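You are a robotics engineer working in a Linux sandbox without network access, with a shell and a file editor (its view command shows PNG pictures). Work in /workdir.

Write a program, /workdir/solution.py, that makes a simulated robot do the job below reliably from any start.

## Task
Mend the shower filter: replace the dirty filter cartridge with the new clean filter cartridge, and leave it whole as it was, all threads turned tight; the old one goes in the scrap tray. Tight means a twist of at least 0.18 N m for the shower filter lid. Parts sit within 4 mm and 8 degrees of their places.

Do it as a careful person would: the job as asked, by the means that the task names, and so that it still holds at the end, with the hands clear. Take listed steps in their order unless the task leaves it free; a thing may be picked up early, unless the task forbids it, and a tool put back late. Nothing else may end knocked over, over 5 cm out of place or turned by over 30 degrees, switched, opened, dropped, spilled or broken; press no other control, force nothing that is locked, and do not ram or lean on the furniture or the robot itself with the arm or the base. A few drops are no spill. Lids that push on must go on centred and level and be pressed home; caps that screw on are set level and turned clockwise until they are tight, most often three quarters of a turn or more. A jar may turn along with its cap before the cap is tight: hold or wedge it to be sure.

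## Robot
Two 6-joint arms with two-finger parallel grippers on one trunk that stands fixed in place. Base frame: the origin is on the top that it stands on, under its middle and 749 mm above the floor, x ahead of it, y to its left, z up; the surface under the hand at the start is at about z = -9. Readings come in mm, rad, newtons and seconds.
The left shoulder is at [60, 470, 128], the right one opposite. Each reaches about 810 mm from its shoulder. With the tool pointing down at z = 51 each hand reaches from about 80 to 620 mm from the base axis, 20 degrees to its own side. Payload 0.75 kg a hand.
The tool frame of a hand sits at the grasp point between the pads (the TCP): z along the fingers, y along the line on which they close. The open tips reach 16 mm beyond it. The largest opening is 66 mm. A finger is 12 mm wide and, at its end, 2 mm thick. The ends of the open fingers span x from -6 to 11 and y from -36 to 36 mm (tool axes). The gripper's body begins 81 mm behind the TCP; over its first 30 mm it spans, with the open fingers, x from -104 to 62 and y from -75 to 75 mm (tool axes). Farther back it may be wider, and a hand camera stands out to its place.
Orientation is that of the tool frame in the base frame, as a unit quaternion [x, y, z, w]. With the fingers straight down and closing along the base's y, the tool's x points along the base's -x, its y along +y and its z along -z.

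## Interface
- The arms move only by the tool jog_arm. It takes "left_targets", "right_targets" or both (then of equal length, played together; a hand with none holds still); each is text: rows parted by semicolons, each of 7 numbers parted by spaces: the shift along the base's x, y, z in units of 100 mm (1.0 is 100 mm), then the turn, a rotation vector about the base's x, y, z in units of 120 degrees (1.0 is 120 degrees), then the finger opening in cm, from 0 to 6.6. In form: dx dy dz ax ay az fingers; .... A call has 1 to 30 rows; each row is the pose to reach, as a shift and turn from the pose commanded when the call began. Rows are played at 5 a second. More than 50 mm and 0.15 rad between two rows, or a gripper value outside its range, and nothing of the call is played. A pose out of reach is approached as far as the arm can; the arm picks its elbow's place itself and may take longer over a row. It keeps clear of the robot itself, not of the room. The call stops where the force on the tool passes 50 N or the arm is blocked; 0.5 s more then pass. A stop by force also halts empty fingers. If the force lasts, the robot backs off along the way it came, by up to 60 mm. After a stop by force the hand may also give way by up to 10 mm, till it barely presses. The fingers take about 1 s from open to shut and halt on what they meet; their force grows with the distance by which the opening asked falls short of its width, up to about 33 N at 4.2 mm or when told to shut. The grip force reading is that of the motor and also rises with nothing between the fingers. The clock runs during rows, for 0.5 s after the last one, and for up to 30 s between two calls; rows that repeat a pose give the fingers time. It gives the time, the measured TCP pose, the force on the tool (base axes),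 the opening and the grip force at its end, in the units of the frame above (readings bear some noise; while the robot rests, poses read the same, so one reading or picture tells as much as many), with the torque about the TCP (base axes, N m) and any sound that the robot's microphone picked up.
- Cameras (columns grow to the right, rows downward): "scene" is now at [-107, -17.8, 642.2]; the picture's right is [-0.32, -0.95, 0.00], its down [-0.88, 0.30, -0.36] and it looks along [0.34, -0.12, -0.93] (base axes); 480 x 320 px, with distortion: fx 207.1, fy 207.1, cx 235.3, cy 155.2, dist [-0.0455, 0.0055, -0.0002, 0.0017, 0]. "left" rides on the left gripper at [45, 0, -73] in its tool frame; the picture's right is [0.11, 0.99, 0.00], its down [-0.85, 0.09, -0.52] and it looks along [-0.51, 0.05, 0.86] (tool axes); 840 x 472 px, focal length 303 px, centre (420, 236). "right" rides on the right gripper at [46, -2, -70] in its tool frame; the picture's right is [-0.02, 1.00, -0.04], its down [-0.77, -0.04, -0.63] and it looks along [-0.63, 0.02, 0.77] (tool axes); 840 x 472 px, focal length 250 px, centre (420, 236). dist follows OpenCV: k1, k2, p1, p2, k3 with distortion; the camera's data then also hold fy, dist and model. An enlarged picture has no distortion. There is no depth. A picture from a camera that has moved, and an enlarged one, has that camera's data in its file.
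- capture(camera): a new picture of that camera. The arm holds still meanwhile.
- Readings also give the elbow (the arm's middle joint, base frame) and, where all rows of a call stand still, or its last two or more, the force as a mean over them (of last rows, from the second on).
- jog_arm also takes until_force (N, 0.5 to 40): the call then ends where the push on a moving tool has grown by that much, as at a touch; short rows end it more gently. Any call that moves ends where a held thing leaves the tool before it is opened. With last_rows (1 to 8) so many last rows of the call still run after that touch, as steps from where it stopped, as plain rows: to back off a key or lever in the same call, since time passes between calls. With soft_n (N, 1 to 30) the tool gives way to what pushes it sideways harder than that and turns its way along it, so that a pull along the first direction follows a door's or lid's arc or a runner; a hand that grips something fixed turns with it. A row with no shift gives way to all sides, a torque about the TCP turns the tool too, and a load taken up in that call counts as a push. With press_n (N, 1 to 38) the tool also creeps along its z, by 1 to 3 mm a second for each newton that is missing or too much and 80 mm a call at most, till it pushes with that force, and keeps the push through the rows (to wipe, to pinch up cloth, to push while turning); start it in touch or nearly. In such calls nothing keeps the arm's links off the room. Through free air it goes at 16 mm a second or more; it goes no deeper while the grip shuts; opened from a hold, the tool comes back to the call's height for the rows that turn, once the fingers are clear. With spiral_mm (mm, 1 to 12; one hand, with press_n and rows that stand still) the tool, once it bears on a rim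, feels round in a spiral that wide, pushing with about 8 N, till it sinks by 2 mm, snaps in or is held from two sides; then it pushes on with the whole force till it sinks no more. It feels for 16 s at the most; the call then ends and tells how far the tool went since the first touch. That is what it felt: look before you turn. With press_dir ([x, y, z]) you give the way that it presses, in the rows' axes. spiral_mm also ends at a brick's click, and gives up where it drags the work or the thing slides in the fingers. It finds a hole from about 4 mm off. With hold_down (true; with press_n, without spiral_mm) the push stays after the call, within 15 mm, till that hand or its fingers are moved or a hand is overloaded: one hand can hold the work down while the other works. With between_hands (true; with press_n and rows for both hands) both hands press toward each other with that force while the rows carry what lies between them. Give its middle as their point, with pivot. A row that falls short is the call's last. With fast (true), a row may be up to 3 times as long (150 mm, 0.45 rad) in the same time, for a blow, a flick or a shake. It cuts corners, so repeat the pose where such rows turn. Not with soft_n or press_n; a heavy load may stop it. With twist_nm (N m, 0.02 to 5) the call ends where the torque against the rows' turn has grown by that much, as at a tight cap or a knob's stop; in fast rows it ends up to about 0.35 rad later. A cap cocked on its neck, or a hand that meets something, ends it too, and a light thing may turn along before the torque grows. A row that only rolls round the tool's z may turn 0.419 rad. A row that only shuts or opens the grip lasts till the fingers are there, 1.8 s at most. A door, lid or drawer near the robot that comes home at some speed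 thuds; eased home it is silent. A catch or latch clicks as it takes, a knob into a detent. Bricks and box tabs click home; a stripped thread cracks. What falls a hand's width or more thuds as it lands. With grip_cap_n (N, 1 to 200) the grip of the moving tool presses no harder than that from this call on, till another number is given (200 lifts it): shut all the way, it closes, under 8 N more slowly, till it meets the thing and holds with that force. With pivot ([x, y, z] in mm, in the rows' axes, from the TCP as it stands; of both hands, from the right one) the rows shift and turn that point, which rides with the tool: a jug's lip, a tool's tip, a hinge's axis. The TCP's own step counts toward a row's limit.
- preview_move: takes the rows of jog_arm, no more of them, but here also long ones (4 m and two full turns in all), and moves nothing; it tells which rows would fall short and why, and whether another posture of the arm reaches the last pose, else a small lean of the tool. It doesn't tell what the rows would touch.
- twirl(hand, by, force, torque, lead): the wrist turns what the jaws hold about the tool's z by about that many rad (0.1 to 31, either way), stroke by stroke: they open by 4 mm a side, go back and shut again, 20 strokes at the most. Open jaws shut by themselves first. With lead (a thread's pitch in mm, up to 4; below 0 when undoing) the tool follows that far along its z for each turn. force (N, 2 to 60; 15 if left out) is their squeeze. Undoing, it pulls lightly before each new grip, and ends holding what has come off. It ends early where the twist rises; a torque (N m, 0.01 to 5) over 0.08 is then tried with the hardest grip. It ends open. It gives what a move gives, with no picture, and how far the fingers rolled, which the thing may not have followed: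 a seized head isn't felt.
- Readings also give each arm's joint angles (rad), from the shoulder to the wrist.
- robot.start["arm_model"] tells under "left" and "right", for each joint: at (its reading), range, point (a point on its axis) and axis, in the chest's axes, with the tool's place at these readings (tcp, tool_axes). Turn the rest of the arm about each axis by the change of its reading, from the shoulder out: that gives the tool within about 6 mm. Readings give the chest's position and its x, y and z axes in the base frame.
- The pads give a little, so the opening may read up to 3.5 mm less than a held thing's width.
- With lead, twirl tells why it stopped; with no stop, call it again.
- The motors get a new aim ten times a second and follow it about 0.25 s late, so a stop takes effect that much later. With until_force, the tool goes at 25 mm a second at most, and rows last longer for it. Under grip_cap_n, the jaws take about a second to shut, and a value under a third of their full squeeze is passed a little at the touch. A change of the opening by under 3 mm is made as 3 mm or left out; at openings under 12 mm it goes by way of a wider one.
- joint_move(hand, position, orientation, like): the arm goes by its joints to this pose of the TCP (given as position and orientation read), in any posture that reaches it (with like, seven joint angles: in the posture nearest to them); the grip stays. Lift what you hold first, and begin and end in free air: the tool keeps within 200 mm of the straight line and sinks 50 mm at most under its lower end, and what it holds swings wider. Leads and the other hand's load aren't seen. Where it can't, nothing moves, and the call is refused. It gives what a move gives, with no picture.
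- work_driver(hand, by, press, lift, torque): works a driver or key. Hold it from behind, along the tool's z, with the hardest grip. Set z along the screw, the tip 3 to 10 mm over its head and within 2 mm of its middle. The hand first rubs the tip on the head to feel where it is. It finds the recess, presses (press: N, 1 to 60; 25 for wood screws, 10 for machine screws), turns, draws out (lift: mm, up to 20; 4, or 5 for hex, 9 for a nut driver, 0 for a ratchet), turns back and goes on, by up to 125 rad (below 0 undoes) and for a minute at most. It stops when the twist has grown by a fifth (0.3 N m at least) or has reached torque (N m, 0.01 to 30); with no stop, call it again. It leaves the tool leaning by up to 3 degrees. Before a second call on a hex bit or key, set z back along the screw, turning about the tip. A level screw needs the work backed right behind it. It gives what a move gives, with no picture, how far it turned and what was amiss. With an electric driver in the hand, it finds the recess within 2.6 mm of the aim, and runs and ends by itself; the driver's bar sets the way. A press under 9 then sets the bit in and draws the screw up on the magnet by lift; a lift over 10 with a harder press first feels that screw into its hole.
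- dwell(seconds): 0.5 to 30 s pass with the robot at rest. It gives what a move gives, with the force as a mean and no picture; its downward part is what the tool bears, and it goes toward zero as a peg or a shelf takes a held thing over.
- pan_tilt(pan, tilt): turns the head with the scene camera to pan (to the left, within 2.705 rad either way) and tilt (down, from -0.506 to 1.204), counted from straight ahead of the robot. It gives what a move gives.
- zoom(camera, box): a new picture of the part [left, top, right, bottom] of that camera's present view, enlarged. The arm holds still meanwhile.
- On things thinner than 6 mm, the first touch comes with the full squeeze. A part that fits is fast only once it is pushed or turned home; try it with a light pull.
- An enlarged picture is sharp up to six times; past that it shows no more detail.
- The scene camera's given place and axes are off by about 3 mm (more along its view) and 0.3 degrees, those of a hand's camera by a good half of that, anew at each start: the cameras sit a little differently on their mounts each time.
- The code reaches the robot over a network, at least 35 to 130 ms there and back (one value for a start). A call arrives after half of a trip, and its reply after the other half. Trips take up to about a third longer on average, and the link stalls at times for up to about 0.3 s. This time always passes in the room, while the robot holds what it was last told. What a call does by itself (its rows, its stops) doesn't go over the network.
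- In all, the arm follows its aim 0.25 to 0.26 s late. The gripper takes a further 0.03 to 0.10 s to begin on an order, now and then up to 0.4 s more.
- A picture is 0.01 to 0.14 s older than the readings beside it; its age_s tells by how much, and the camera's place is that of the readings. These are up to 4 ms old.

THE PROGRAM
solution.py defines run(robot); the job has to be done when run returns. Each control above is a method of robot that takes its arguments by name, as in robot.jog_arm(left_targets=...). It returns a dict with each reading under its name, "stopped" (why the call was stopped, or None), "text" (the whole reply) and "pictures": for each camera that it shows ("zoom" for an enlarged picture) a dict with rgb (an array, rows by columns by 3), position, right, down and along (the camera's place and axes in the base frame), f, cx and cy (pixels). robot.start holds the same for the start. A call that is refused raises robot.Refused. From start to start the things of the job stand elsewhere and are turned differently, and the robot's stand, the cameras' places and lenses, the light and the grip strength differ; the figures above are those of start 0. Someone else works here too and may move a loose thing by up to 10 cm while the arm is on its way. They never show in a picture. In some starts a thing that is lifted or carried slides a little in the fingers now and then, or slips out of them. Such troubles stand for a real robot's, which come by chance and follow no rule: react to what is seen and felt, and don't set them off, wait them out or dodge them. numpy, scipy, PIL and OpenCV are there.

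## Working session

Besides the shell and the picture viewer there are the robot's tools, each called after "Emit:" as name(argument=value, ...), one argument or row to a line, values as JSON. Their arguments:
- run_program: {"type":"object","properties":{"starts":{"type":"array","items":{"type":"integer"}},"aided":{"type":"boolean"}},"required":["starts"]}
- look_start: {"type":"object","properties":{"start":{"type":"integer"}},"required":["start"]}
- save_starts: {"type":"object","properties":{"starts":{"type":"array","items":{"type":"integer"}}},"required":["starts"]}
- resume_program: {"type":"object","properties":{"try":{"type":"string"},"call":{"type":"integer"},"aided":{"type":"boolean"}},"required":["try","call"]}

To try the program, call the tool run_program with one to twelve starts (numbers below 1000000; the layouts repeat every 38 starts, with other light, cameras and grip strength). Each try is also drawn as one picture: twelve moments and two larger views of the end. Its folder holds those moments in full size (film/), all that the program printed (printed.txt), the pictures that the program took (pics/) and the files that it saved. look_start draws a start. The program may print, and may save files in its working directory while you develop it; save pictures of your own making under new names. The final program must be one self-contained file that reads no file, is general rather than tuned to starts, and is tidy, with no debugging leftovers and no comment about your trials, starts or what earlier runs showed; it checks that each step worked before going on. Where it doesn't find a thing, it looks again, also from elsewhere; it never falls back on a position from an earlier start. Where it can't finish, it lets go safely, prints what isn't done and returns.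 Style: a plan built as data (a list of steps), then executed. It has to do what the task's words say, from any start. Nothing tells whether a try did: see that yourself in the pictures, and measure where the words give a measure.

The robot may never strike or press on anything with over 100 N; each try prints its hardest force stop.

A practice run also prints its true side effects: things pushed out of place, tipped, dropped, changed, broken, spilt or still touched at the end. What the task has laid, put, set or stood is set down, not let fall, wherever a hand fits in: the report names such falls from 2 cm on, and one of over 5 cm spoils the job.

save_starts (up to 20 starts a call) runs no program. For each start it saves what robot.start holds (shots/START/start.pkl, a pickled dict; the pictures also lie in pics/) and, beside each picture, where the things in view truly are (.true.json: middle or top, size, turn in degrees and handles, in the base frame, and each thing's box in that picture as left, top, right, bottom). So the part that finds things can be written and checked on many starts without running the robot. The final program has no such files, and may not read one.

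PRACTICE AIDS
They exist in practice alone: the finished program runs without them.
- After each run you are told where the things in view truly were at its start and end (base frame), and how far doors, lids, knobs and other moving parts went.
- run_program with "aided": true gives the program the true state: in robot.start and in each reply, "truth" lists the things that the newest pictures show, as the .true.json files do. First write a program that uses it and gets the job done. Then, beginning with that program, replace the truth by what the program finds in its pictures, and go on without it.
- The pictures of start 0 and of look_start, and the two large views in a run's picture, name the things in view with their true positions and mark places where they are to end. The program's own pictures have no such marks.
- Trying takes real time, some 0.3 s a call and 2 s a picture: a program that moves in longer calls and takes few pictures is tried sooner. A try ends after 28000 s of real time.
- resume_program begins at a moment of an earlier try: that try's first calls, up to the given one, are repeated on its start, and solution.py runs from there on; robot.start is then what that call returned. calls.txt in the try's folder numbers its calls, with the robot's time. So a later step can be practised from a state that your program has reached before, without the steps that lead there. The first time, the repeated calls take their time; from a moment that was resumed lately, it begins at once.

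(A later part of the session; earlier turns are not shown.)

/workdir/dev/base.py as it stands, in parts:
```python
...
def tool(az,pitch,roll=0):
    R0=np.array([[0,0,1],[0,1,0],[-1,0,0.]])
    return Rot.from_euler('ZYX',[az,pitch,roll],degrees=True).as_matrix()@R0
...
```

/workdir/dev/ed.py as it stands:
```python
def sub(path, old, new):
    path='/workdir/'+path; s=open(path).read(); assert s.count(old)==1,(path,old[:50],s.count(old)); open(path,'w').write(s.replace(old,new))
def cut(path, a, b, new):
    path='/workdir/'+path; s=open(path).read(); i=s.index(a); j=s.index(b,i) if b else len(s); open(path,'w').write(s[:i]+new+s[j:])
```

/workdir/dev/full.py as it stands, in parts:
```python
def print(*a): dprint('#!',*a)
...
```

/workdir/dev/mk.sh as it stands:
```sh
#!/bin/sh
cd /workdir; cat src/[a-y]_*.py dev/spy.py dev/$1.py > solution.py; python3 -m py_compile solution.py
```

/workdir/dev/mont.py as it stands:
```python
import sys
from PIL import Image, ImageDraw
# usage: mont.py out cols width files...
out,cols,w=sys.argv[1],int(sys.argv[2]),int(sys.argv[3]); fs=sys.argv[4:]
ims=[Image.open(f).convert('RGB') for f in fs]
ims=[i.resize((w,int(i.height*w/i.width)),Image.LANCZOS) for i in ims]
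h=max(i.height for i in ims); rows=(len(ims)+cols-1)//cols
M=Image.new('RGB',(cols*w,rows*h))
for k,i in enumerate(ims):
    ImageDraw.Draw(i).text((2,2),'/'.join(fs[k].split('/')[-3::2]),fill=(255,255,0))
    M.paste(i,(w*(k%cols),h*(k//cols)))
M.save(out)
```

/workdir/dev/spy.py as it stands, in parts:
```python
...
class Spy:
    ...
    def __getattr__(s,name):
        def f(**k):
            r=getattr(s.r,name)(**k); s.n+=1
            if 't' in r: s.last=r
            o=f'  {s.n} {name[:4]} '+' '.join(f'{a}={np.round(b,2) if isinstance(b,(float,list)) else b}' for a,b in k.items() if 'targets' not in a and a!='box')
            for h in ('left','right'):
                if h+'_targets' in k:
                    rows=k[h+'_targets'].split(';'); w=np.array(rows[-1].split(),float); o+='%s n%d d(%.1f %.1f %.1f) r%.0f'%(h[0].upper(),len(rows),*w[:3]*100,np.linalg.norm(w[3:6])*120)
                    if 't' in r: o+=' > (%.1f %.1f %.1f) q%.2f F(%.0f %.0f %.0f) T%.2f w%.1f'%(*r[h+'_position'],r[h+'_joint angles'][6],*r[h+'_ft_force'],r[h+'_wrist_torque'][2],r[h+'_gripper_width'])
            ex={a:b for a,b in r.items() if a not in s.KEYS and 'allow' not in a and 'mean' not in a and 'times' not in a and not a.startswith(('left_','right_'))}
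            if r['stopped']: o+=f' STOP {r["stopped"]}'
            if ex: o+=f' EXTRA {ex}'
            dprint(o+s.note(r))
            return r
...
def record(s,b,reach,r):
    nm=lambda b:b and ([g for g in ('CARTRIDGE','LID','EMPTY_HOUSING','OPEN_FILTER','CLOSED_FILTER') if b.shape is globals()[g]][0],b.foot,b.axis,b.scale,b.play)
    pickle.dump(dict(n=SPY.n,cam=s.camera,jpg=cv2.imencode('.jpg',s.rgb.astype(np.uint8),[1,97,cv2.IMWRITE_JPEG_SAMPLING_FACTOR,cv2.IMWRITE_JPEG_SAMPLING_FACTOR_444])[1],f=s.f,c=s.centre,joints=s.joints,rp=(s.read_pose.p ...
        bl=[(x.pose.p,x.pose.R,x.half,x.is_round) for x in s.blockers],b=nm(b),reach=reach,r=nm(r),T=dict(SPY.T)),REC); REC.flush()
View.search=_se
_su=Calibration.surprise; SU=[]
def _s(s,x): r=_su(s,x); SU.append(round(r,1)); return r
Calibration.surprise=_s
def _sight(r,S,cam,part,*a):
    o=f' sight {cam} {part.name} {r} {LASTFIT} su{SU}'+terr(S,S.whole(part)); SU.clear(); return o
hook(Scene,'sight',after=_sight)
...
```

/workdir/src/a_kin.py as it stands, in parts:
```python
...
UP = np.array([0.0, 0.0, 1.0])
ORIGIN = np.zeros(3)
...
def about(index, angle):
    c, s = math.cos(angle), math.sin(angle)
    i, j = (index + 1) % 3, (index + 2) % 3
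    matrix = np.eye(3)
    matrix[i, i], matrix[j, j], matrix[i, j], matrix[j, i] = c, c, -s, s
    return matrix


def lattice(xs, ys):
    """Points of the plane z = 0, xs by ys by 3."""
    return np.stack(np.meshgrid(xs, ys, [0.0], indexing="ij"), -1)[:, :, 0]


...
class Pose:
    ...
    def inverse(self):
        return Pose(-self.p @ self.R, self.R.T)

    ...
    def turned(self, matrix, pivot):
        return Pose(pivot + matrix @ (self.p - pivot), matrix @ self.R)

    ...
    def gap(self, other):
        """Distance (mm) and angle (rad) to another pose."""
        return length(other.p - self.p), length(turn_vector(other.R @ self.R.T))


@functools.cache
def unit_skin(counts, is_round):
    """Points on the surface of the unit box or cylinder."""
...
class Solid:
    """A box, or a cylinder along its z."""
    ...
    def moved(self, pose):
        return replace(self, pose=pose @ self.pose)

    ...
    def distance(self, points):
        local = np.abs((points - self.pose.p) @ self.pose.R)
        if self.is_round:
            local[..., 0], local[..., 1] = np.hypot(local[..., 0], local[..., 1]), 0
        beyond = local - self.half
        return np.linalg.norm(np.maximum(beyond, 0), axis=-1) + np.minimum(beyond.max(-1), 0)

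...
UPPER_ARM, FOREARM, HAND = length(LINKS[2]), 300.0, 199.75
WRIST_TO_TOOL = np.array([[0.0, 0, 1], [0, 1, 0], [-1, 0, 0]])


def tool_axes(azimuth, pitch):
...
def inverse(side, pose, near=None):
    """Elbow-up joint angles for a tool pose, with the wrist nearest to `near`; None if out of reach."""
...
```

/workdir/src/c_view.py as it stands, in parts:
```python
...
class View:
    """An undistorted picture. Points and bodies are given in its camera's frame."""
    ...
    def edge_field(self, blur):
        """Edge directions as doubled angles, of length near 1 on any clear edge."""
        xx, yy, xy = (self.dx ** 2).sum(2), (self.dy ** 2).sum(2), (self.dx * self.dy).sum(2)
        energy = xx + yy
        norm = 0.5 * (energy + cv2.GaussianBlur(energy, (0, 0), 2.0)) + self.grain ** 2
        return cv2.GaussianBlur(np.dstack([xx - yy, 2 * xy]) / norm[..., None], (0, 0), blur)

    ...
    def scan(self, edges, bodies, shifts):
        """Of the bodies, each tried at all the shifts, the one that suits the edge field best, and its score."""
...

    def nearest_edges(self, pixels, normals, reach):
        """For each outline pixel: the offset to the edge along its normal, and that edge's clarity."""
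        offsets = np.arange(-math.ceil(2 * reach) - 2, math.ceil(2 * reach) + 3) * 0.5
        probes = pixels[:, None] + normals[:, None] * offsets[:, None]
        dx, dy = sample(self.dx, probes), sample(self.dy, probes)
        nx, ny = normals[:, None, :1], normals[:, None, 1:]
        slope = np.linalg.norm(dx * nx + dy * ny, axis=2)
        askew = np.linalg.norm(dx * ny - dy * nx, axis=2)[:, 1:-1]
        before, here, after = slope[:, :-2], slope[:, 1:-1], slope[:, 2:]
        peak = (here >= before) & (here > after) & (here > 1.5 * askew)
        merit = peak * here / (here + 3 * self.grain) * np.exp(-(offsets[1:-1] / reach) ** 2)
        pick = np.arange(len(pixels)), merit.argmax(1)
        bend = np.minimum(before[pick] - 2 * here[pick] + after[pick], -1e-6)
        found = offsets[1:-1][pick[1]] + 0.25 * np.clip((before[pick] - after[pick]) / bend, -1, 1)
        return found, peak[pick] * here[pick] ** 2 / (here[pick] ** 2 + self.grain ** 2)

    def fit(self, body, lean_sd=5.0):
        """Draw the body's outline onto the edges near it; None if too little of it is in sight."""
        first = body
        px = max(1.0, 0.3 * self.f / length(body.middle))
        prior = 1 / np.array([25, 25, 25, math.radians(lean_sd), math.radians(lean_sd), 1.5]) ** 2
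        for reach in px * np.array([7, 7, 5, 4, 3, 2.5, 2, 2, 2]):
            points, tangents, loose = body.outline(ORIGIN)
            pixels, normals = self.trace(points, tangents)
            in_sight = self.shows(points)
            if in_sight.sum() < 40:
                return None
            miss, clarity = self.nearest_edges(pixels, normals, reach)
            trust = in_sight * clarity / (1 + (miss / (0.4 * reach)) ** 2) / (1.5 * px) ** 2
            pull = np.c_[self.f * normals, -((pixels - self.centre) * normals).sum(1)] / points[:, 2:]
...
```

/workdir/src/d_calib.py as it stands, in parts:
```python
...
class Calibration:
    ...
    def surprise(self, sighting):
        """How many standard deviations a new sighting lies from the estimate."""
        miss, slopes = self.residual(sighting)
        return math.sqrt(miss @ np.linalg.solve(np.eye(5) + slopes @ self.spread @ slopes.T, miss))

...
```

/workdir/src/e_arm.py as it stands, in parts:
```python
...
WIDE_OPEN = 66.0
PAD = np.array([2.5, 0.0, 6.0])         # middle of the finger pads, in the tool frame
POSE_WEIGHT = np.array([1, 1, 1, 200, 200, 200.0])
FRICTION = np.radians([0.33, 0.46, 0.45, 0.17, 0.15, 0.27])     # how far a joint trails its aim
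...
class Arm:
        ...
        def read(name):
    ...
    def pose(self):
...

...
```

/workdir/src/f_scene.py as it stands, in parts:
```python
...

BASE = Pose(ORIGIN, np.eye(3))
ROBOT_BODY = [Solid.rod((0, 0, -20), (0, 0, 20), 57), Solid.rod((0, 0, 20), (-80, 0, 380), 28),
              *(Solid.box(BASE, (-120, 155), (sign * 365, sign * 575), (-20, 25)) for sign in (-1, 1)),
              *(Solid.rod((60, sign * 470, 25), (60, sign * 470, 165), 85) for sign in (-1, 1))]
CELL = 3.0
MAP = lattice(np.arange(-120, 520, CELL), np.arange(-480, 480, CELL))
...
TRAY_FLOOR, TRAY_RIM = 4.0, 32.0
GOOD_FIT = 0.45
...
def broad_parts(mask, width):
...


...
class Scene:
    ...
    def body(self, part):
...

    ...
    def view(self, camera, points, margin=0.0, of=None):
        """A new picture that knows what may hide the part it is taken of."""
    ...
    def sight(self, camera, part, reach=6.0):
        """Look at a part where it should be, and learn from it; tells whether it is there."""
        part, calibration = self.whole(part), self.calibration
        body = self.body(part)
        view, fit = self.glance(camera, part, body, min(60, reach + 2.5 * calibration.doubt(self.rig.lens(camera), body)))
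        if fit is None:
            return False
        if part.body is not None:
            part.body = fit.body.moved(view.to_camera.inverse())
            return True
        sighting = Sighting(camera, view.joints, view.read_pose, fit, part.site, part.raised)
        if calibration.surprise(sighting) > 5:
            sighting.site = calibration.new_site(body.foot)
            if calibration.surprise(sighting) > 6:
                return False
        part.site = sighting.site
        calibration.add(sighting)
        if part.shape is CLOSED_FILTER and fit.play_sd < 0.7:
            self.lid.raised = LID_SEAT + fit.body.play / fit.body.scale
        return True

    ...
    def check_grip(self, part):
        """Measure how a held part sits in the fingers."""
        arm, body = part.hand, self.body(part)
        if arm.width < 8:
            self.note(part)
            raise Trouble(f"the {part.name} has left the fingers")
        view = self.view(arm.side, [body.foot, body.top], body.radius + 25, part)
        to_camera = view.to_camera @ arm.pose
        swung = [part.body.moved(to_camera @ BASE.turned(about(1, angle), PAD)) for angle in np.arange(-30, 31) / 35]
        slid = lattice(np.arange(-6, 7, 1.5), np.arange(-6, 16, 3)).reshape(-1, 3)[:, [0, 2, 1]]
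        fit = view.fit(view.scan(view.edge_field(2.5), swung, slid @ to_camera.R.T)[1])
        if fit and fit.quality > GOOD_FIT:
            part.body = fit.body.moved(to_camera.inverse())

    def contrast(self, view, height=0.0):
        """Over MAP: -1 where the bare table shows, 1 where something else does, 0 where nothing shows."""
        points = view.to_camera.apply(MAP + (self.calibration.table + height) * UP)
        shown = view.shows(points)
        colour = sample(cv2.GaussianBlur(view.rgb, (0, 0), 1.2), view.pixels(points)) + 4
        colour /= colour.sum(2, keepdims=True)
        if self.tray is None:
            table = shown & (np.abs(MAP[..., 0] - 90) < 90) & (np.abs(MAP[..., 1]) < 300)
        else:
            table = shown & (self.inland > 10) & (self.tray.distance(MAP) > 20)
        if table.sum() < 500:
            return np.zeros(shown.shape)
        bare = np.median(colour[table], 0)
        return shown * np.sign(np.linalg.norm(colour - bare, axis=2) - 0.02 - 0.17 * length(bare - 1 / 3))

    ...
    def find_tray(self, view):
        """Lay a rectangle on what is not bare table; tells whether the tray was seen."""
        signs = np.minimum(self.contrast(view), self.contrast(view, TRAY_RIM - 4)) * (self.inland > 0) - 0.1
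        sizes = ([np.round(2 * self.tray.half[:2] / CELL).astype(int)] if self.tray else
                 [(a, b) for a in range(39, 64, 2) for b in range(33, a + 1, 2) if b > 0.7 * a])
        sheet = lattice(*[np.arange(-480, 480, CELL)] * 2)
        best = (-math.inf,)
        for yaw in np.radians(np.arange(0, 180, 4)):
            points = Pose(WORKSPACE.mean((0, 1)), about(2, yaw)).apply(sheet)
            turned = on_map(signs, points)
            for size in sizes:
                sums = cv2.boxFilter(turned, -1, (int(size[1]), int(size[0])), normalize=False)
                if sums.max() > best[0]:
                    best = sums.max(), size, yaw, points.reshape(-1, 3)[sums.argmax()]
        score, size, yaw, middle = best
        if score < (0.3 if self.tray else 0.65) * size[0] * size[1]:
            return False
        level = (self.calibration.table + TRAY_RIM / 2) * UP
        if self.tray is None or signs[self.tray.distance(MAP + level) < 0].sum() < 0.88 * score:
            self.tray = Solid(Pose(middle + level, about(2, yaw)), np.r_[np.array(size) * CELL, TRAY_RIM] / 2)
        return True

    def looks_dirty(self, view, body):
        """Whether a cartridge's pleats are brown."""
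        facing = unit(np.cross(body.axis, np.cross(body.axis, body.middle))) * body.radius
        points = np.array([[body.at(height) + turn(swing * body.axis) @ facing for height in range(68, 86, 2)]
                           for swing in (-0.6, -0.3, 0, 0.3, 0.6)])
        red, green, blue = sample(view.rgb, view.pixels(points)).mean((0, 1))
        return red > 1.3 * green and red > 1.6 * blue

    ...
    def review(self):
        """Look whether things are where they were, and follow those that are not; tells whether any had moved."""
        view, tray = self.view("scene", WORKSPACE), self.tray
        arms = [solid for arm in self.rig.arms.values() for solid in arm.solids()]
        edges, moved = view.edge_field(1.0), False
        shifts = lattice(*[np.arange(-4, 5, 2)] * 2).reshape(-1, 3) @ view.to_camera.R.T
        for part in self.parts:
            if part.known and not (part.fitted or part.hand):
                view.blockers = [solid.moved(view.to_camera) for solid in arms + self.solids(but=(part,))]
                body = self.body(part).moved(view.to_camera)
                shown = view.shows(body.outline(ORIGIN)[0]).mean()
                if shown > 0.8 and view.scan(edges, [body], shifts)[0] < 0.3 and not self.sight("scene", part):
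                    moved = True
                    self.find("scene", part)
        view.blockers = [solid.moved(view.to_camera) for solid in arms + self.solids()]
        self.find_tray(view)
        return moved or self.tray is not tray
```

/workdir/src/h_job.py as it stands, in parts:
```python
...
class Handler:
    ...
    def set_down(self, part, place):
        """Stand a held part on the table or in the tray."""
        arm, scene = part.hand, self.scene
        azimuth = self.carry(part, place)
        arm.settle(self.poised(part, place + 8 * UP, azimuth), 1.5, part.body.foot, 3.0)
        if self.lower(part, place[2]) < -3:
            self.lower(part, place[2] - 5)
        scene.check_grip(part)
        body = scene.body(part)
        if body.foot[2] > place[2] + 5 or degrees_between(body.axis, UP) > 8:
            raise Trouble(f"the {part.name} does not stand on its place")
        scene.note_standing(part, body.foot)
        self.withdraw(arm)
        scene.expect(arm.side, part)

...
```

View /workdir/dev/v.png

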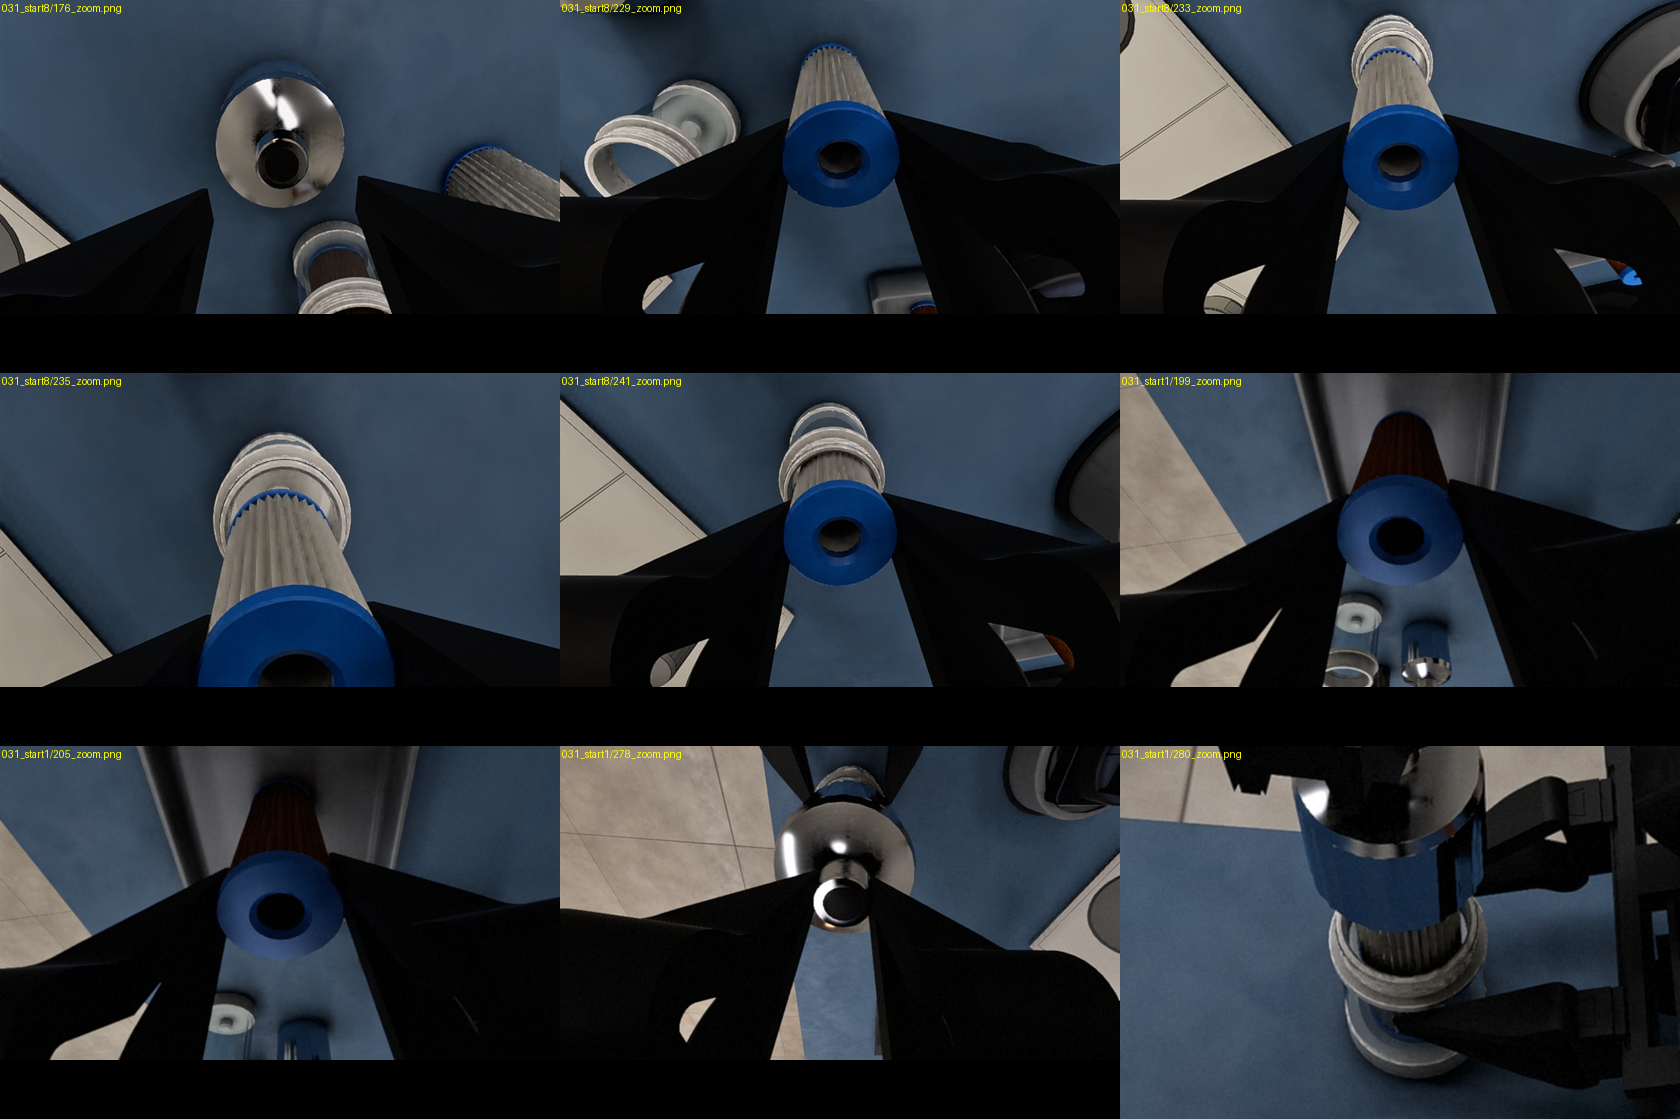

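```bash
cd /workdir && python3 - <<'EOF'
import sys; sys.path.insert(0,'/workdir/dev')
from ed import *
cut('src/f_scene.py','        swung = [part.body','    def contrast','''        fit = view.refit(part.body, to_camera)
        if fit and fit.quality > GOOD_FIT:
            part.body = fit.body.moved(to_camera.inverse())

''')
sub('src/c_view.py','    def nearest_edges','''    def refit(self, held, tool):
        """The best fit of a body that may have slid or swung between the pads; it is given in the tool's frame."""
        edges = self.edge_field(2.5)
        slid = lattice(np.arange(-6, 7, 1.5), np.arange(-6, 16, 3)).reshape(-1, 3)[:, [0, 2, 1]] @ tool.R.T
        starts = [self.scan(edges, [held.moved(tool @ BASE.turned(about(1, angle), PAD))], slid)
                  for angle in np.arange(-30, 31) / 35]
        unmoved = self.fit(held.moved(tool), closely=True)
        fits = [self.fit(start) for _, start in sorted(starts, key=lambda start: -start[0])[:4]]
        return max(filter(None, [unmoved, *fits]), key=lambda fit: fit.quality + 0.06 * (fit is unmoved), default=None)

    def nearest_edges''')
sub('src/c_view.py','def fit(self, body, lean_sd=5.0):','def fit(self, body, closely=False):')
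sub('src/c_view.py','math.radians(lean_sd), math.radians(lean_sd), 1.5','0.09, 0.09, 1.5')
sub('src/c_view.py','np.array([7, 7, 5, 4, 3, 2.5, 2, 2, 2]):','np.array([7, 7, 5, 4, 3, 2.5, 2, 2, 2][3 * closely:]):')
sub('src/f_scene.py','BASE = Pose(ORIGIN, np.eye(3))\n','')
sub('src/a_kin.py','@functools.cache\ndef unit_skin','BASE = Pose(ORIGIN, np.eye(3))\n\n\n@functools.cache\ndef unit_skin')
sub('src/e_arm.py','PAD = np.array([2.5, 0.0, 6.0])         # middle of the finger pads, in the tool frame\n','')
sub('src/a_kin.py','WRIST_TO_TOOL = np.array([[0.0, 0, 1], [0, 1, 0], [-1, 0, 0]])\n','WRIST_TO_TOOL = np.array([[0.0, 0, 1], [0, 1, 0], [-1, 0, 0]])\nPAD = np.array([2.5, 0.0, 6.0])     # middle of the finger pads, in the tool\'s frame\n')
sub('src/f_scene.py','calibration.surprise(sighting) > 6','calibration.surprise(sighting) > 9')
cut('src/f_scene.py','        if self.tray is None or signs','    def looks_dirty','''        self.tray = Solid(Pose(middle + level, about(2, yaw)), np.r_[np.array(size) * CELL, TRAY_RIM] / 2)
        return True

    def tray_has_moved(self, view):
        """Whether bare table shows where the tray stood."""
        inside = replace(self.tray, half=self.tray.half + 100 * UP).distance(MAP) < -5
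        bare = np.minimum(self.contrast(view), self.contrast(view, TRAY_RIM - 4)) < 0
        return broad_parts(bare & inside, 9).sum() > 0.06 * inside.sum()

''')
cut('src/f_scene.py','        self.find_tray(view)\n',None,'''        return self.tray_has_moved(view) and self.find_tray(view) and self.tray.pose.gap(tray.pose)[0] > 8 or moved


''')
sub('src/h_job.py','body.foot[2] > place[2] + 5 or','body.foot[2] > place[2] + 8 or')
sub('dev/spy.py','View.search=_se','''View.search=_se
_refit=View.refit
def _re(s,b,tool):
    global LASTFIT; r=_refit(s,b,tool); LASTFIT='none' if r is None else 'q%.2f'%r.quality
    record(s,b,(tool.p,tool.R),r and r.body); return r
View.refit=_re''')
sub('dev/spy.py',"if 'targets' not in a and a!='box')","if 'targets' not in a and a not in('box','like','orientation'))")
EOF
cat > dev/rep.py <<'EOF'
import sys,glob,re
for pat in sys.argv[1:]:
  for d in sorted(glob.glob(f'/workdir/runs/{pat}*'),key=lambda d:(d.split('_')[0],int(d.split('start')[1]))):
    L=open(d+'/out.txt').read().split('\n'); o=[]
    for l in L:
        if l.startswith('# hold') and l[7:8]+l[-3:] not in o: o.append(l[7:8]+l[-3:])
        elif l.startswith('# pick'): w=l.split(); o.append(w[2][:3]+w[-3][0].upper()+w[-1])
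        elif l.startswith('# resists'): v=eval(l[l.index('['):]); o.append(('W' if 'wide True' in l else '')+l[10]+str(sorted(v[-8:])[-3]))
        elif l.startswith('# released'): o.append(l.split()[-1].split('~')[0])
        elif l.startswith('# review MOVED'): o.append('MOVED')
        elif l.startswith('# find') and 'False' in l: o.append('NOFIND')
        elif l.startswith('# comes_off False'): o.append('STUCK')
        elif l.startswith('#! While'): o.append('\n   !%s %s'%(n,l.split(': ',1)[1][:110]))
        elif l.startswith('#! Done'): o.append('DONE')
        elif l.startswith('#!'): o.append('\n   '+l[:60])
        elif l.startswith('#='): o.append(l[9:])
        elif 'Error' in l: o.append(l)
        elif re.match(r'  \d+ ',l):
            n=l.split()[0]
            if 'EXTRA' in l: o.append('\n   X%s %s'%(n,l[l.index('EXTRA')+6:][:100]))
        elif l.startswith(' sight') and 'False' in l: o.append('nosee'+n)
    print(d.split('/')[-1],*o)
EOF
dev/mk.sh full
```

```text
(no output)
```

Emit:
run_program(
  starts=[0,2,4,5,6,7,9,10,11,12,13,14],
  aided=true,
)

```text
start 0: the program ran to its end; ended at 440 s after 351 calls; force stops 0; side effects: none; picture: runs/032_start0/film.png
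truly, at the start (base frame, mm): shower filter housing middle [200.0, -145.0, 27.0], turned -102.0 degrees; clean filter cartridge middle [92.0, -26.0, 35.0], turned -13.0 degrees; shower filter lid middle [200.0, -145.0, 87.0], turned -151.0 degrees; scrap tray top [68.0, -215.0, -5.0], turned 13.0 degrees; leaflet middle [427.0, -119.0, 133.0], turned -60.0 degrees; scrap tray middle [68.0, -215.0, 6.0], turned 13.0 degrees
truly, at the end (base frame, mm): shower filter housing middle [201.0, -150.0, 27.0], turned -102.0 degrees; clean filter cartridge middle [201.0, -149.0, 48.0], turned 47.0 degrees; shower filter lid middle [201.0, -150.0, 86.0], turned 49.0 degrees; dirty filter cartridge middle [68.0, -217.0, 39.0], turned -81.0 degrees; scrap tray top [68.0, -215.0, -5.0], turned 13.0 degrees; leaflet middle [427.0, -119.0, 133.0], turned -60.0 degrees; scrap tray middle [68.0, -215.0, 6.0], turned 13.0 degrees

start 2: the program ran to its end; ended at 462 s after 363 calls; force stops 0; side effects: none; picture: runs/032_start2/film.png
truly, at the start (base frame, mm): shower filter housing middle [113.0, 176.0, 33.0], turned 115.0 degrees; clean filter cartridge middle [167.0, 35.0, 42.0], turned 172.0 degrees; shower filter lid middle [113.0, 176.0, 99.0], turned -14.0 degrees; scrap tray top [50.0, -160.0, -4.0], turned 87.0 degrees
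truly, at the end (base frame, mm): shower filter housing middle [115.0, 181.0, 33.0], turned 116.0 degrees; clean filter cartridge middle [115.0, 181.0, 57.0], turned 169.0 degrees; shower filter lid middle [115.0, 181.0, 98.0], turned -140.0 degrees; dirty filter cartridge middle [50.0, -164.0, 46.0], turned 85.0 degrees; scrap tray top [50.0, -160.0, -4.0], turned 87.0 degrees

start 4: the program ran to its end; ended at 448 s after 363 calls; force stops 0; side effects: none; picture: runs/032_start4/film.png
truly, at the start (base frame, mm): shower filter housing middle [94.0, -129.0, 34.0], turned -60.0 degrees; clean filter cartridge middle [200.0, 126.0, 42.0], turned 70.0 degrees; shower filter lid middle [94.0, -129.0, 97.0], turned 1.0 degrees; scrap tray top [22.0, 218.0, -2.0], turned -67.0 degrees; leaflet middle [373.0, 163.0, 131.0], turned -62.0 degrees; scrap tray middle [22.0, 218.0, 9.0], turned -67.0 degrees
truly, at the end (base frame, mm): shower filter housing middle [96.0, -125.0, 34.0], turned -62.0 degrees; clean filter cartridge middle [96.0, -125.0, 57.0], turned 76.0 degrees; shower filter lid middle [96.0, -125.0, 97.0], turned 80.0 degrees; dirty filter cartridge middle [16.0, 211.0, 46.0], turned -73.0 degrees; leaflet middle [373.0, 163.0, 131.0], turned -62.0 degrees; scrap tray middle [22.0, 218.0, 9.0], turned -67.0 degrees

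start 5: the program ran to its end; ended at 527 s after 427 calls; force stops 0; side effects: none; picture: runs/032_start5/film.png
truly, at the start (base frame, mm): shower filter housing middle [90.0, 54.0, 29.0], turned -107.0 degrees; clean filter cartridge middle [184.0, -16.0, 37.0], turned -68.0 degrees; shower filter lid middle [90.0, 54.0, 87.0], turned -107.0 degrees; scrap tray top [105.0, 168.0, -3.0], turned 1.0 degrees; leaflet middle [405.0, 94.0, 133.0], turned -89.0 degrees
truly, at the end (base frame, mm): shower filter housing middle [90.0, 56.0, 29.0], turned -108.0 degrees; clean filter cartridge middle [90.0, 56.0, 50.0], turned -140.0 degrees; shower filter lid middle [90.0, 56.0, 87.0], turned -40.0 degrees; dirty filter cartridge middle [104.0, 168.0, 41.0], turned -125.0 degrees; scrap tray top [105.0, 168.0, -3.0], turned 1.0 degrees; leaflet middle [405.0, 94.0, 133.0], turned -89.0 degrees; scrap tray middle [105.0, 168.0, 9.0], turned 1.0 degrees

start 6: the program ran to its end; ended at 448 s after 365 calls; force stops 0; side effects: none; picture: runs/032_start6/film.png
truly, at the start (base frame, mm): shower filter housing middle [106.0, -87.0, 38.0], turned -133.0 degrees; clean filter cartridge middle [134.0, -290.0, 47.0], turned -90.0 degrees; shower filter lid middle [106.0, -87.0, 104.0], turned -133.0 degrees; scrap tray top [124.0, 207.0, 1.0], turned -87.0 degrees; scrap tray middle [124.0, 207.0, 13.0], turned -87.0 degrees
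truly, at the end (base frame, mm): shower filter housing middle [108.0, -92.0, 38.0], turned -132.0 degrees; clean filter cartridge middle [108.0, -93.0, 62.0], turned -75.0 degrees; shower filter lid middle [108.0, -92.0, 104.0], turned -133.0 degrees; dirty filter cartridge middle [130.0, 202.0, 52.0], turned -123.0 degrees; scrap tray top [125.0, 203.0, 1.0], turned -87.0 degrees; scrap tray middle [125.0, 203.0, 13.0], turned -87.0 degrees

start 7: the program ran to its end; ended at 434 s after 366 calls; force stops 0; side effects: none; picture: runs/032_start7/film.png
truly, at the start (base frame, mm): shower filter housing middle [97.0, -77.0, 32.0], turned -101.0 degrees; clean filter cartridge middle [250.0, 147.0, 40.0], turned 43.0 degrees; shower filter lid middle [97.0, -77.0, 95.0], turned 150.0 degrees; scrap tray top [96.0, 206.0, -3.0], turned 68.0 degrees; leaflet middle [443.0, 212.0, 135.0], turned -87.0 degrees; scrap tray middle [96.0, 206.0, 9.0], turned 68.0 degrees
truly, at the end (base frame, mm): shower filter housing middle [97.0, -79.0, 32.0], turned -100.0 degrees; clean filter cartridge middle [97.0, -79.0, 54.0], turned 138.0 degrees; shower filter lid middle [97.0, -79.0, 94.0], turned -139.0 degrees; dirty filter cartridge middle [97.0, 206.0, 44.0], turned 165.0 degrees; scrap tray top [96.0, 206.0, -3.0], turned 68.0 degrees; leaflet middle [443.0, 212.0, 135.0], turned -87.0 degrees; scrap tray middle [96.0, 206.0, 9.0], turned 68.0 degrees

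start 9: the program ran to its end; ended at 481 s after 410 calls; force stops 0; side effects: none; picture: runs/032_start9/film.png
truly, at the start (base frame, mm): shower filter housing middle [111.0, 0.0, 37.0], turned 105.0 degrees; clean filter cartridge middle [202.0, 188.0, 45.0], turned -126.0 degrees; shower filter lid middle [111.0, 0.0, 98.0], turned 105.0 degrees; scrap tray top [158.0, -169.0, 3.0], turned -161.0 degrees; scrap tray middle [158.0, -169.0, 14.0], turned -161.0 degrees
truly, at the end (base frame, mm): shower filter housing middle [113.0, -6.0, 37.0], turned 104.0 degrees; clean filter cartridge middle [113.0, -6.0, 59.0], turned 172.0 degrees; shower filter lid middle [113.0, -6.0, 98.0], turned 114.0 degrees; dirty filter cartridge middle [159.0, -175.0, 49.0], turned 92.0 degrees; scrap tray top [158.0, -169.0, 3.0], turned -161.0 degrees; scrap tray middle [158.0, -169.0, 14.0], turned -161.0 degrees

start 10: the program ran to its end; ended at 132 s after 95 calls; force stops 0; side effects: none; picture: runs/032_start10/film.png
truly, at the start (base frame, mm): shower filter housing middle [211.0, -149.0, 32.0], turned -53.0 degrees; clean filter cartridge middle [107.0, -132.0, 40.0], turned -49.0 degrees; shower filter lid middle [211.0, -149.0, 92.0], turned -53.0 degrees; dirty filter cartridge middle [211.0, -149.0, 54.0], turned -53.0 degrees; scrap tray top [141.0, 72.0, -3.0], turned -74.0 degrees; leaflet middle [452.0, -67.0, 125.0], turned -93.0 degrees
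truly, at the end (base frame, mm): shower filter housing middle [211.0, -149.0, 32.0], turned -53.0 degrees; clean filter cartridge middle [107.0, -132.0, 40.0], turned -49.0 degrees; shower filter lid middle [211.0, -149.0, 92.0], turned -53.0 degrees; dirty filter cartridge middle [211.0, -149.0, 54.0], turned -53.0 degrees; scrap tray top [141.0, 72.0, -3.0], turned -74.0 degrees

start 11: the program ran to its end; ended at 458 s after 367 calls; force stops 0; side effects: none; picture: runs/032_start11/film.png
truly, at the start (base frame, mm): shower filter housing middle [162.0, 78.0, 36.0], turned 176.0 degrees; clean filter cartridge middle [181.0, -47.0, 44.0], turned -13.0 degrees; shower filter lid middle [162.0, 78.0, 100.0], turned -27.0 degrees; dirty filter cartridge middle [162.0, 78.0, 58.0], turned 176.0 degrees; scrap tray top [212.0, -170.0, 0.0], turned 106.0 degrees; scrap tray middle [212.0, -170.0, 11.0], turned 106.0 degrees
truly, at the end (base frame, mm): shower filter housing middle [165.0, 82.0, 36.0], turned 174.0 degrees; clean filter cartridge middle [165.0, 82.0, 58.0], turned -12.0 degrees; shower filter lid middle [165.0, 82.0, 99.0], turned -152.0 degrees; dirty filter cartridge middle [217.0, -171.0, 48.0], turned 159.0 degrees; scrap tray top [212.0, -170.0, 0.0], turned 106.0 degrees; scrap tray middle [212.0, -170.0, 11.0], turned 106.0 degrees

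start 12: the program ran to its end; ended at 417 s after 328 calls; force stops 0; side effects: none; picture: runs/032_start12/film.png
truly, at the start (base frame, mm): shower filter housing middle [132.0, 137.0, 32.0], turned 74.0 degrees; clean filter cartridge middle [238.0, 145.0, 41.0], turned -79.0 degrees; shower filter lid middle [132.0, 137.0, 96.0], turned 74.0 degrees; dirty filter cartridge middle [132.0, 137.0, 55.0], turned 74.0 degrees; scrap tray top [189.0, -146.0, -4.0], turned 88.0 degrees; scrap tray middle [189.0, -146.0, 6.0], turned 88.0 degrees
truly, at the end (base frame, mm): shower filter housing middle [136.0, 143.0, 32.0], turned 72.0 degrees; clean filter cartridge middle [136.0, 143.0, 55.0], turned -96.0 degrees; shower filter lid middle [136.0, 143.0, 96.0], turned 42.0 degrees; dirty filter cartridge middle [188.0, -149.0, 45.0], turned 71.0 degrees; scrap tray top [189.0, -146.0, -4.0], turned 88.0 degrees; scrap tray middle [189.0, -146.0, 6.0], turned 88.0 degrees

start 13: the program ran to its end; ended at 1097 s after 937 calls; force stops 0; side effects: none; picture: runs/032_start13/film.png
truly, at the start (base frame, mm): shower filter housing middle [212.0, -108.0, 37.0], turned -97.0 degrees; clean filter cartridge middle [163.0, -201.0, 46.0], turned -118.0 degrees; shower filter lid middle [212.0, -108.0, 104.0], turned -97.0 degrees; dirty filter cartridge middle [212.0, -108.0, 61.0], turned -97.0 degrees; scrap tray top [97.0, 134.0, -1.0], turned -91.0 degrees
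truly, at the end (base frame, mm): shower filter housing middle [220.0, -119.0, 37.0], turned -95.0 degrees; clean filter cartridge middle [220.0, -118.0, 61.0], turned -118.0 degrees; shower filter lid middle [208.0, -211.0, 33.0], turned -152.0 degrees; dirty filter cartridge middle [95.0, 136.0, 50.0], turned -71.0 degrees

start 14: the program ran to its end; ended at 419 s after 324 calls; force stops 0; side effects: none; picture: runs/032_start14/film.png
truly, at the start (base frame, mm): shower filter housing middle [109.0, 112.0, 37.0], turned 113.0 degrees; clean filter cartridge middle [115.0, 254.0, 45.0], turned 7.0 degrees; shower filter lid middle [109.0, 112.0, 101.0], turned 59.0 degrees; scrap tray top [217.0, -151.0, 2.0], turned 110.0 degrees; scrap tray middle [217.0, -151.0, 12.0], turned 110.0 degrees
truly, at the end (base frame, mm): shower filter housing middle [114.0, 118.0, 37.0], turned 111.0 degrees; clean filter cartridge middle [114.0, 117.0, 59.0], turned 1.0 degrees; shower filter lid middle [114.0, 118.0, 99.0], turned -93.0 degrees; dirty filter cartridge middle [221.0, -157.0, 49.0], turned 87.0 degrees; scrap tray top [217.0, -151.0, 2.0], turned 110.0 degrees; scrap tray middle [217.0, -151.0, 12.0], turned 110.0 degrees
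```

```bash
cd /workdir; python3 dev/rep.py 032
```

```text
032_start0 cleR0 l5.4 pl-0.5 dirR0 cleR0 lidR0 T54 pl-0.9 DONE 351 t 439.0 cpu 53
032_start2 cleL0 r5.4 pl-0.8 dirL30 cleL0 lidL0 T71 pl-0.8 DONE 363 t 461.0 cpu 46
032_start4 NOFIND nosee32 MOVED 
   !35 something has been moved. l5.4 pl-0.6 dirL30 cleR15 lidR0 T47 pl-1.2 DONE 363 t 447.4 cpu 52
032_start5 filL0 r3.3 pl-0.6 dirL0 cleR0 r3.9 lidL0 T42 pl-0.8 filR0 DONE 427 t 526.5 cpu 57
032_start6 l3.3 pl-0.4 dirL15 cleR0 lidR0 T28 pl0.2 DONE 365 t 446.8 cpu 45
032_start7 l3.0 pl-0.5 dirL0 cleL0 lidR0 T24 pl-0.8 DONE 366 t 433.1 cpu 45
032_start9 nosee57 l3.6 nosee81 nosee82 
   !82 the lid is not where it was. nosee111 pl-0.5 dirR0 cleL0 lidR0 T47 pl-0.9 DONE 410 t 480.6 cpu 52
032_start10 l5.4 
   X58 {'the left upper arm leant on something, up to 69 N': '', 'hardest press of base, trunk or arm so fa 
   !58 the left arm was held up: stopped (left hand): the arm was blocked (upper arm on something outside); the comma 
   X59 {'hardest press of base, trunk or arm so far': '57 N'} 
   X60 {'hardest press of base, trunk or arm so far': '57 N'} 
   X62 {'hardest press of base, trunk or arm so far': '57 N'} 
   X63 {'the left upper arm leant on something, up to 71 N': '', 'hardest press of base, trunk or arm so fa 
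   !63 the left arm was held up: stopped (left hand): the arm was blocked (upper arm on something outside); the comma 
   X64 {'the left upper arm leant on something, up to 9 N': '', 'hardest press of base, trunk or arm so far 
   X65 {'hardest press of base, trunk or arm so far': '57 N'} 
   X67 {'hardest press of base, trunk or arm so far': '57 N'} 
   X68 {'the left upper arm leant on something, up to 75 N': '', 'hardest press of base, trunk or arm so fa 
   !68 the left arm was held up: stopped (left hand): the arm was blocked (upper arm on something outside); the comma 
   X69 {'the left upper arm leant on something, up to 14 N': '', 'hardest press of base, trunk or arm so fa 
   X70 {'hardest press of base, trunk or arm so far': '64 N'} 
   X72 {'hardest press of base, trunk or arm so far': '64 N'} 
   X73 {'the left upper arm leant on something, up to 71 N': '', 'hardest press of base, trunk or arm so fa 
   !73 the left arm was held up: stopped (left hand): the arm was blocked (upper arm on something outside); the comma 
   X74 {'the left upper arm leant on something, up to 8 N': '', 'hardest press of base, trunk or arm so far 
   X75 {'hardest press of base, trunk or arm so far': '64 N'} 
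   X77 {'hardest press of base, trunk or arm so far': '64 N'} 
   X78 {'the left upper arm leant on something, up to 71 N': '', 'hardest press of base, trunk or arm so fa 
   !78 the left arm was held up: stopped (left hand): the arm was blocked (upper arm on something outside); the comma 
   X79 {'hardest press of base, trunk or arm so far': '64 N'} 
   X80 {'hardest press of base, trunk or arm so far': '64 N'} 
   X82 {'hardest press of base, trunk or arm so far': '64 N'} 
   X83 {'the left upper arm leant on something, up to 69 N': '', 'hardest press of base, trunk or arm so fa 
   !83 the left arm was held up: stopped (left hand): the arm was blocked (upper arm on something outside); the comma 
   X84 {'the left upper arm leant on something, up to 8 N': '', 'hardest press of base, trunk or arm so far 
   X85 {'hardest press of base, trunk or arm so far': '64 N'} 
   X87 {'hardest press of base, trunk or arm so far': '64 N'} 
   X88 {'the left upper arm leant on something, up to 74 N': '', 'hardest press of base, trunk or arm so fa 
   !88 the left arm was held up: stopped (left hand): the arm was blocked (upper arm on something outside); the comma 
   X89 {'the left upper arm leant on something, up to 11 N': '', 'hardest press of base, trunk or arm so fa 
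   X90 {'hardest press of base, trunk or arm so far': '64 N'} 
   X92 {'hardest press of base, trunk or arm so far': '64 N'} 
   X93 {'the left upper arm leant on something, up to 72 N': '', 'hardest press of base, trunk or arm so fa 
   !93 the left arm was held up: stopped (left hand): the arm was blocked (upper arm on something outside); the comma 
   X94 {'hardest press of base, trunk or arm so far': '64 N'} 
   X95 {'hardest press of base, trunk or arm so far': '64 N'} 
   #! Not done: unscrew the lid and stand it aside; put the dir 95 t 131.7 cpu 38
032_start11 r5.4 pl-0.6 dirR15 cleL0 lidL0 nosee227 nosee228 
   !228 the lid is not where it was. nosee240 MOVED lidL0 T50 pl-1.1 DONE 367 t 457.2 cpu 51
032_start12 r5.4 pl-1.3 dirL30 cleL0 lidL0 T46 pl-0.8 DONE 328 t 415.6 cpu 44
032_start13 l5.4 pl-0.7 dirR15 cleR0 lidR0 
   !274 the lid does not go over the housing's neck. lidR0 
   !377 the lid does not go over the housing's neck. lidR0 
   !458 the lid does not go over the housing's neck. lidR0 
   !548 the lid does not go over the housing's neck. lidR0 
   !633 the lid does not go over the housing's neck. lidR0 
   !731 the lid does not go over the housing's neck. lidR0 
   !820 the lid does not go over the housing's neck. lidR0 
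   !912 the lid does not go over the housing's neck. 
   #! Not done: set the lid level on its thread; turn the lid t 937 t 1096.7 cpu 143
032_start14 r5.4 pl-0.7 dirR15 cleL0 lidL0 T38 pl-0.8 DONE 324 t 417.9 cpu 43
```

```bash
cd /workdir && grep -E '^  (5[5-9]|6[0-3]) ' runs/032_start10/out.txt | cut -c1-200; ls runs/032_start10/film; rm -f dev/v.png; python3 dev/mont.py dev/v.png 3 560 $(ls runs/032_start10/film/* | sed -n '1p;8p;9p;13p;14p') runs/032_start10/pics/004_scene.png runs/032_start10/pics/000_left.png runs/032_start10/pics/000_scene.png;  awk '/##  put_lid/,/#! While/' runs/032_start13/out.txt | grep -v 'zoom\|capt\|join' | sed -n '22,50p' | cut -c1-200
```

```text
  55 join hand=right position=[ 284.1 -328.8  236.2]
  56 join hand=right position=[ 276.7 -471.4  283.7]
  57 join hand=left position=[198.1 386.  288.2]
  58 join hand=left position=[113.1 363.  288. ] STOP stopped (left hand): the arm was blocked (upper arm on something outside); the commanded pose is now the measured one EXTRA {'the left upper arm l
  59 join hand=left position=[225.  402.7 287.3] EXTRA {'hardest press of base, trunk or arm so far': '57 N'}
  60 join hand=left position=[272.2 477.1 282.5] EXTRA {'hardest press of base, trunk or arm so far': '57 N'}
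  61 zoom camera=scene
  62 join hand=left position=[198.7 385.9 286.5] EXTRA {'hardest press of base, trunk or arm so far': '57 N'}
  63 join hand=left position=[114.5 363.9 286.3] STOP stopped (left hand): the arm was blocked (upper arm on something outside); the commanded pose is now the measured one EXTRA {'the left upper arm l
00_0s.png
01_9s.png
02_23s.png
03_28s.png
04_39s.png
05_50s.png
06_63s.png
07_79s.png
08_95s.png
09_103s.png
10_119s.png
11_132s.png
  227 jog_ R n2 d(0.1 1.8 0.8) r1 > (279.0 -191.0 73.4) q-0.06 F(1 1 -4) T0.01 w40.3
  228 jog_ R n3 d(0.0 0.0 0.0) r0 > (278.6 -190.3 74.6) q-0.06 F(1 2 0) T-0.01 w19.8 | lid 280,-191,33 y-171 t0
  229 jog_ R n4 d(-1.1 2.2 16.6) r0 > (278.5 -191.3 87.6) q-0.05 F(0 0 -7) T0.09 w19.8 | lid 280,-192,46 y-171 t0
 grip lid q0.56 top[1.8 0.1 3.8] ax[0.1 0.2] err [-4.6  0.8 -4. ]
 grip lid q0.67 top[ 1.7 -0.1  4.4] ax[0.  0.2] err [-3.4  1.8 -3.9]
 review ok
  236 jog_ R n9 d(5.1 -4.6 -47.6) r1 > (206.0 -112.1 163.8) q-2.75 F(-0 1 4) T-0.10 w19.8 | lid 210,-109,122 y0 t1
  237 jog_ R n2 d(-4.2 2.5 1.9) r0 > (205.7 -113.0 163.6) q-2.75 F(-1 -3 -0) T0.04 w19.8 | housi 214,-111,37 y-95 t0 | lid 210,-110,121 y0 t1
  238 jog_ R n2 d(0.4 1.9 1.8) r0 > (204.9 -113.4 162.2) q-2.75 F(-2 -9 -4) T0.05 w19.8 | lid 209,-111,120 y-1 t1
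  239 jog_ R n2 d(-0.5 -0.8 1.0) r0 > (205.2 -112.9 162.2) q-2.74 F(-1 -3 -1) T0.08 w19.8 | lid 210,-110,120 y-1 t1
  240 jog_ R n2 d(1.4 1.1 2.4) r1 > (204.9 -112.0 162.3) q-2.74 F(-2 -4 -3) T-0.01 w19.8 | lid 209,-109,120 y-1 t1
  241 jog_ R n5 d(-0.4 -2.6 -22.9) r1 > (205.8 -110.1 158.5) q-2.73 F(0 1 18) T0.05 w19.8 | lid 210,-107,116 y-1 t1
# lower lid 4.9 err [-3.9  1.4 -3.2]
 grip lid q0.66 top[1.7 0.1 4.5] ax[ 1.3 -0.2] err [-4.2  0.6 -3.3]
  243 jog_ R n2 d(4.1 -1.3 23.6) r2 > (206.0 -112.1 158.5) q-2.74 F(-0 2 -5) T-0.10 w19.8 | lid 210,-110,116 y0 t1
  244 jog_ R n2 d(-0.5 1.4 1.8) r1 > (206.3 -110.8 162.4) q-2.74 F(2 6 -2) T0.03 w19.8 | lid 211,-108,120 y0 t1
  245 jog_ R n2 d(-1.3 -1.0 0.2) r1 > (206.6 -112.7 162.8) q-2.74 F(1 2 -4) T0.05 w19.8 | lid 211,-110,121 y0 t1
  246 jog_ R n2 d(1.4 1.2 -2.9) r1 > (206.8 -111.4 163.0) q-2.74 F(1 4 -1) T0.01 w19.8 | lid 211,-108,121 y0 t1
  247 jog_ R n2 d(-3.6 -0.0 -0.1) r1 > (206.2 -112.7 162.7) q-2.74 F(-0 -2 -4) T0.08 w19.8 | lid 210,-110,121 y0 t1
  248 jog_ R n5 d(1.3 -1.2 -20.5) r1 > (207.0 -111.4 158.6) q-2.74 F(-0 1 16) T-0.03 w19.8 | lid 211,-108,116 y0 t0
# lower lid 5.0 err [-3.6  1.2 -3.1]
 grip lid q0.62 top[2.1 0.4 4.7] ax[ 2.2 -0.4] err [-3.5  0.8 -3.4]
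  250 jog_ R n2 d(-2.0 4.1 26.3) r3 > (203.1 -112.9 164.4) q-2.73 F(1 -1 -7) T0.06 w19.8 | lid 208,-110,122 y0 t1
  251 jog_ R n2 d(5.0 0.8 -6.7) r1 > (205.4 -110.1 164.6) q-2.73 F(-4 -8 -4) T-0.12 w19.8 | lid 210,-107,122 y0 t0
  252 jog_ R n2 d(-3.7 -4.3 -5.6) r1 > (204.6 -111.6 163.6) q-2.73 F(1 1 2) T0.02 w19.8 | lid 209,-109,121 y0 t1
  253 jog_ R n2 d(0.8 3.3 2.2) r1 > (205.0 -111.3 161.8) q-2.73 F(-1 -7 -1) T0.11 w19.8 | lid 209,-108,119 y0 t1
  254 jog_ R n5 d(-0.7 -2.1 -17.3) r1 > (205.6 -109.3 158.7) q-2.73 F(-1 -0 18) T-0.03 w19.8 | lid 210,-106,116 y0 t0
# lower lid 4.9 err [-3.5  1.3 -3.2]
 grip lid q0.62 top[2.  0.4 4.6] ax[ 3.1 -0.4] err [-3.9  0.9 -3.1]
```

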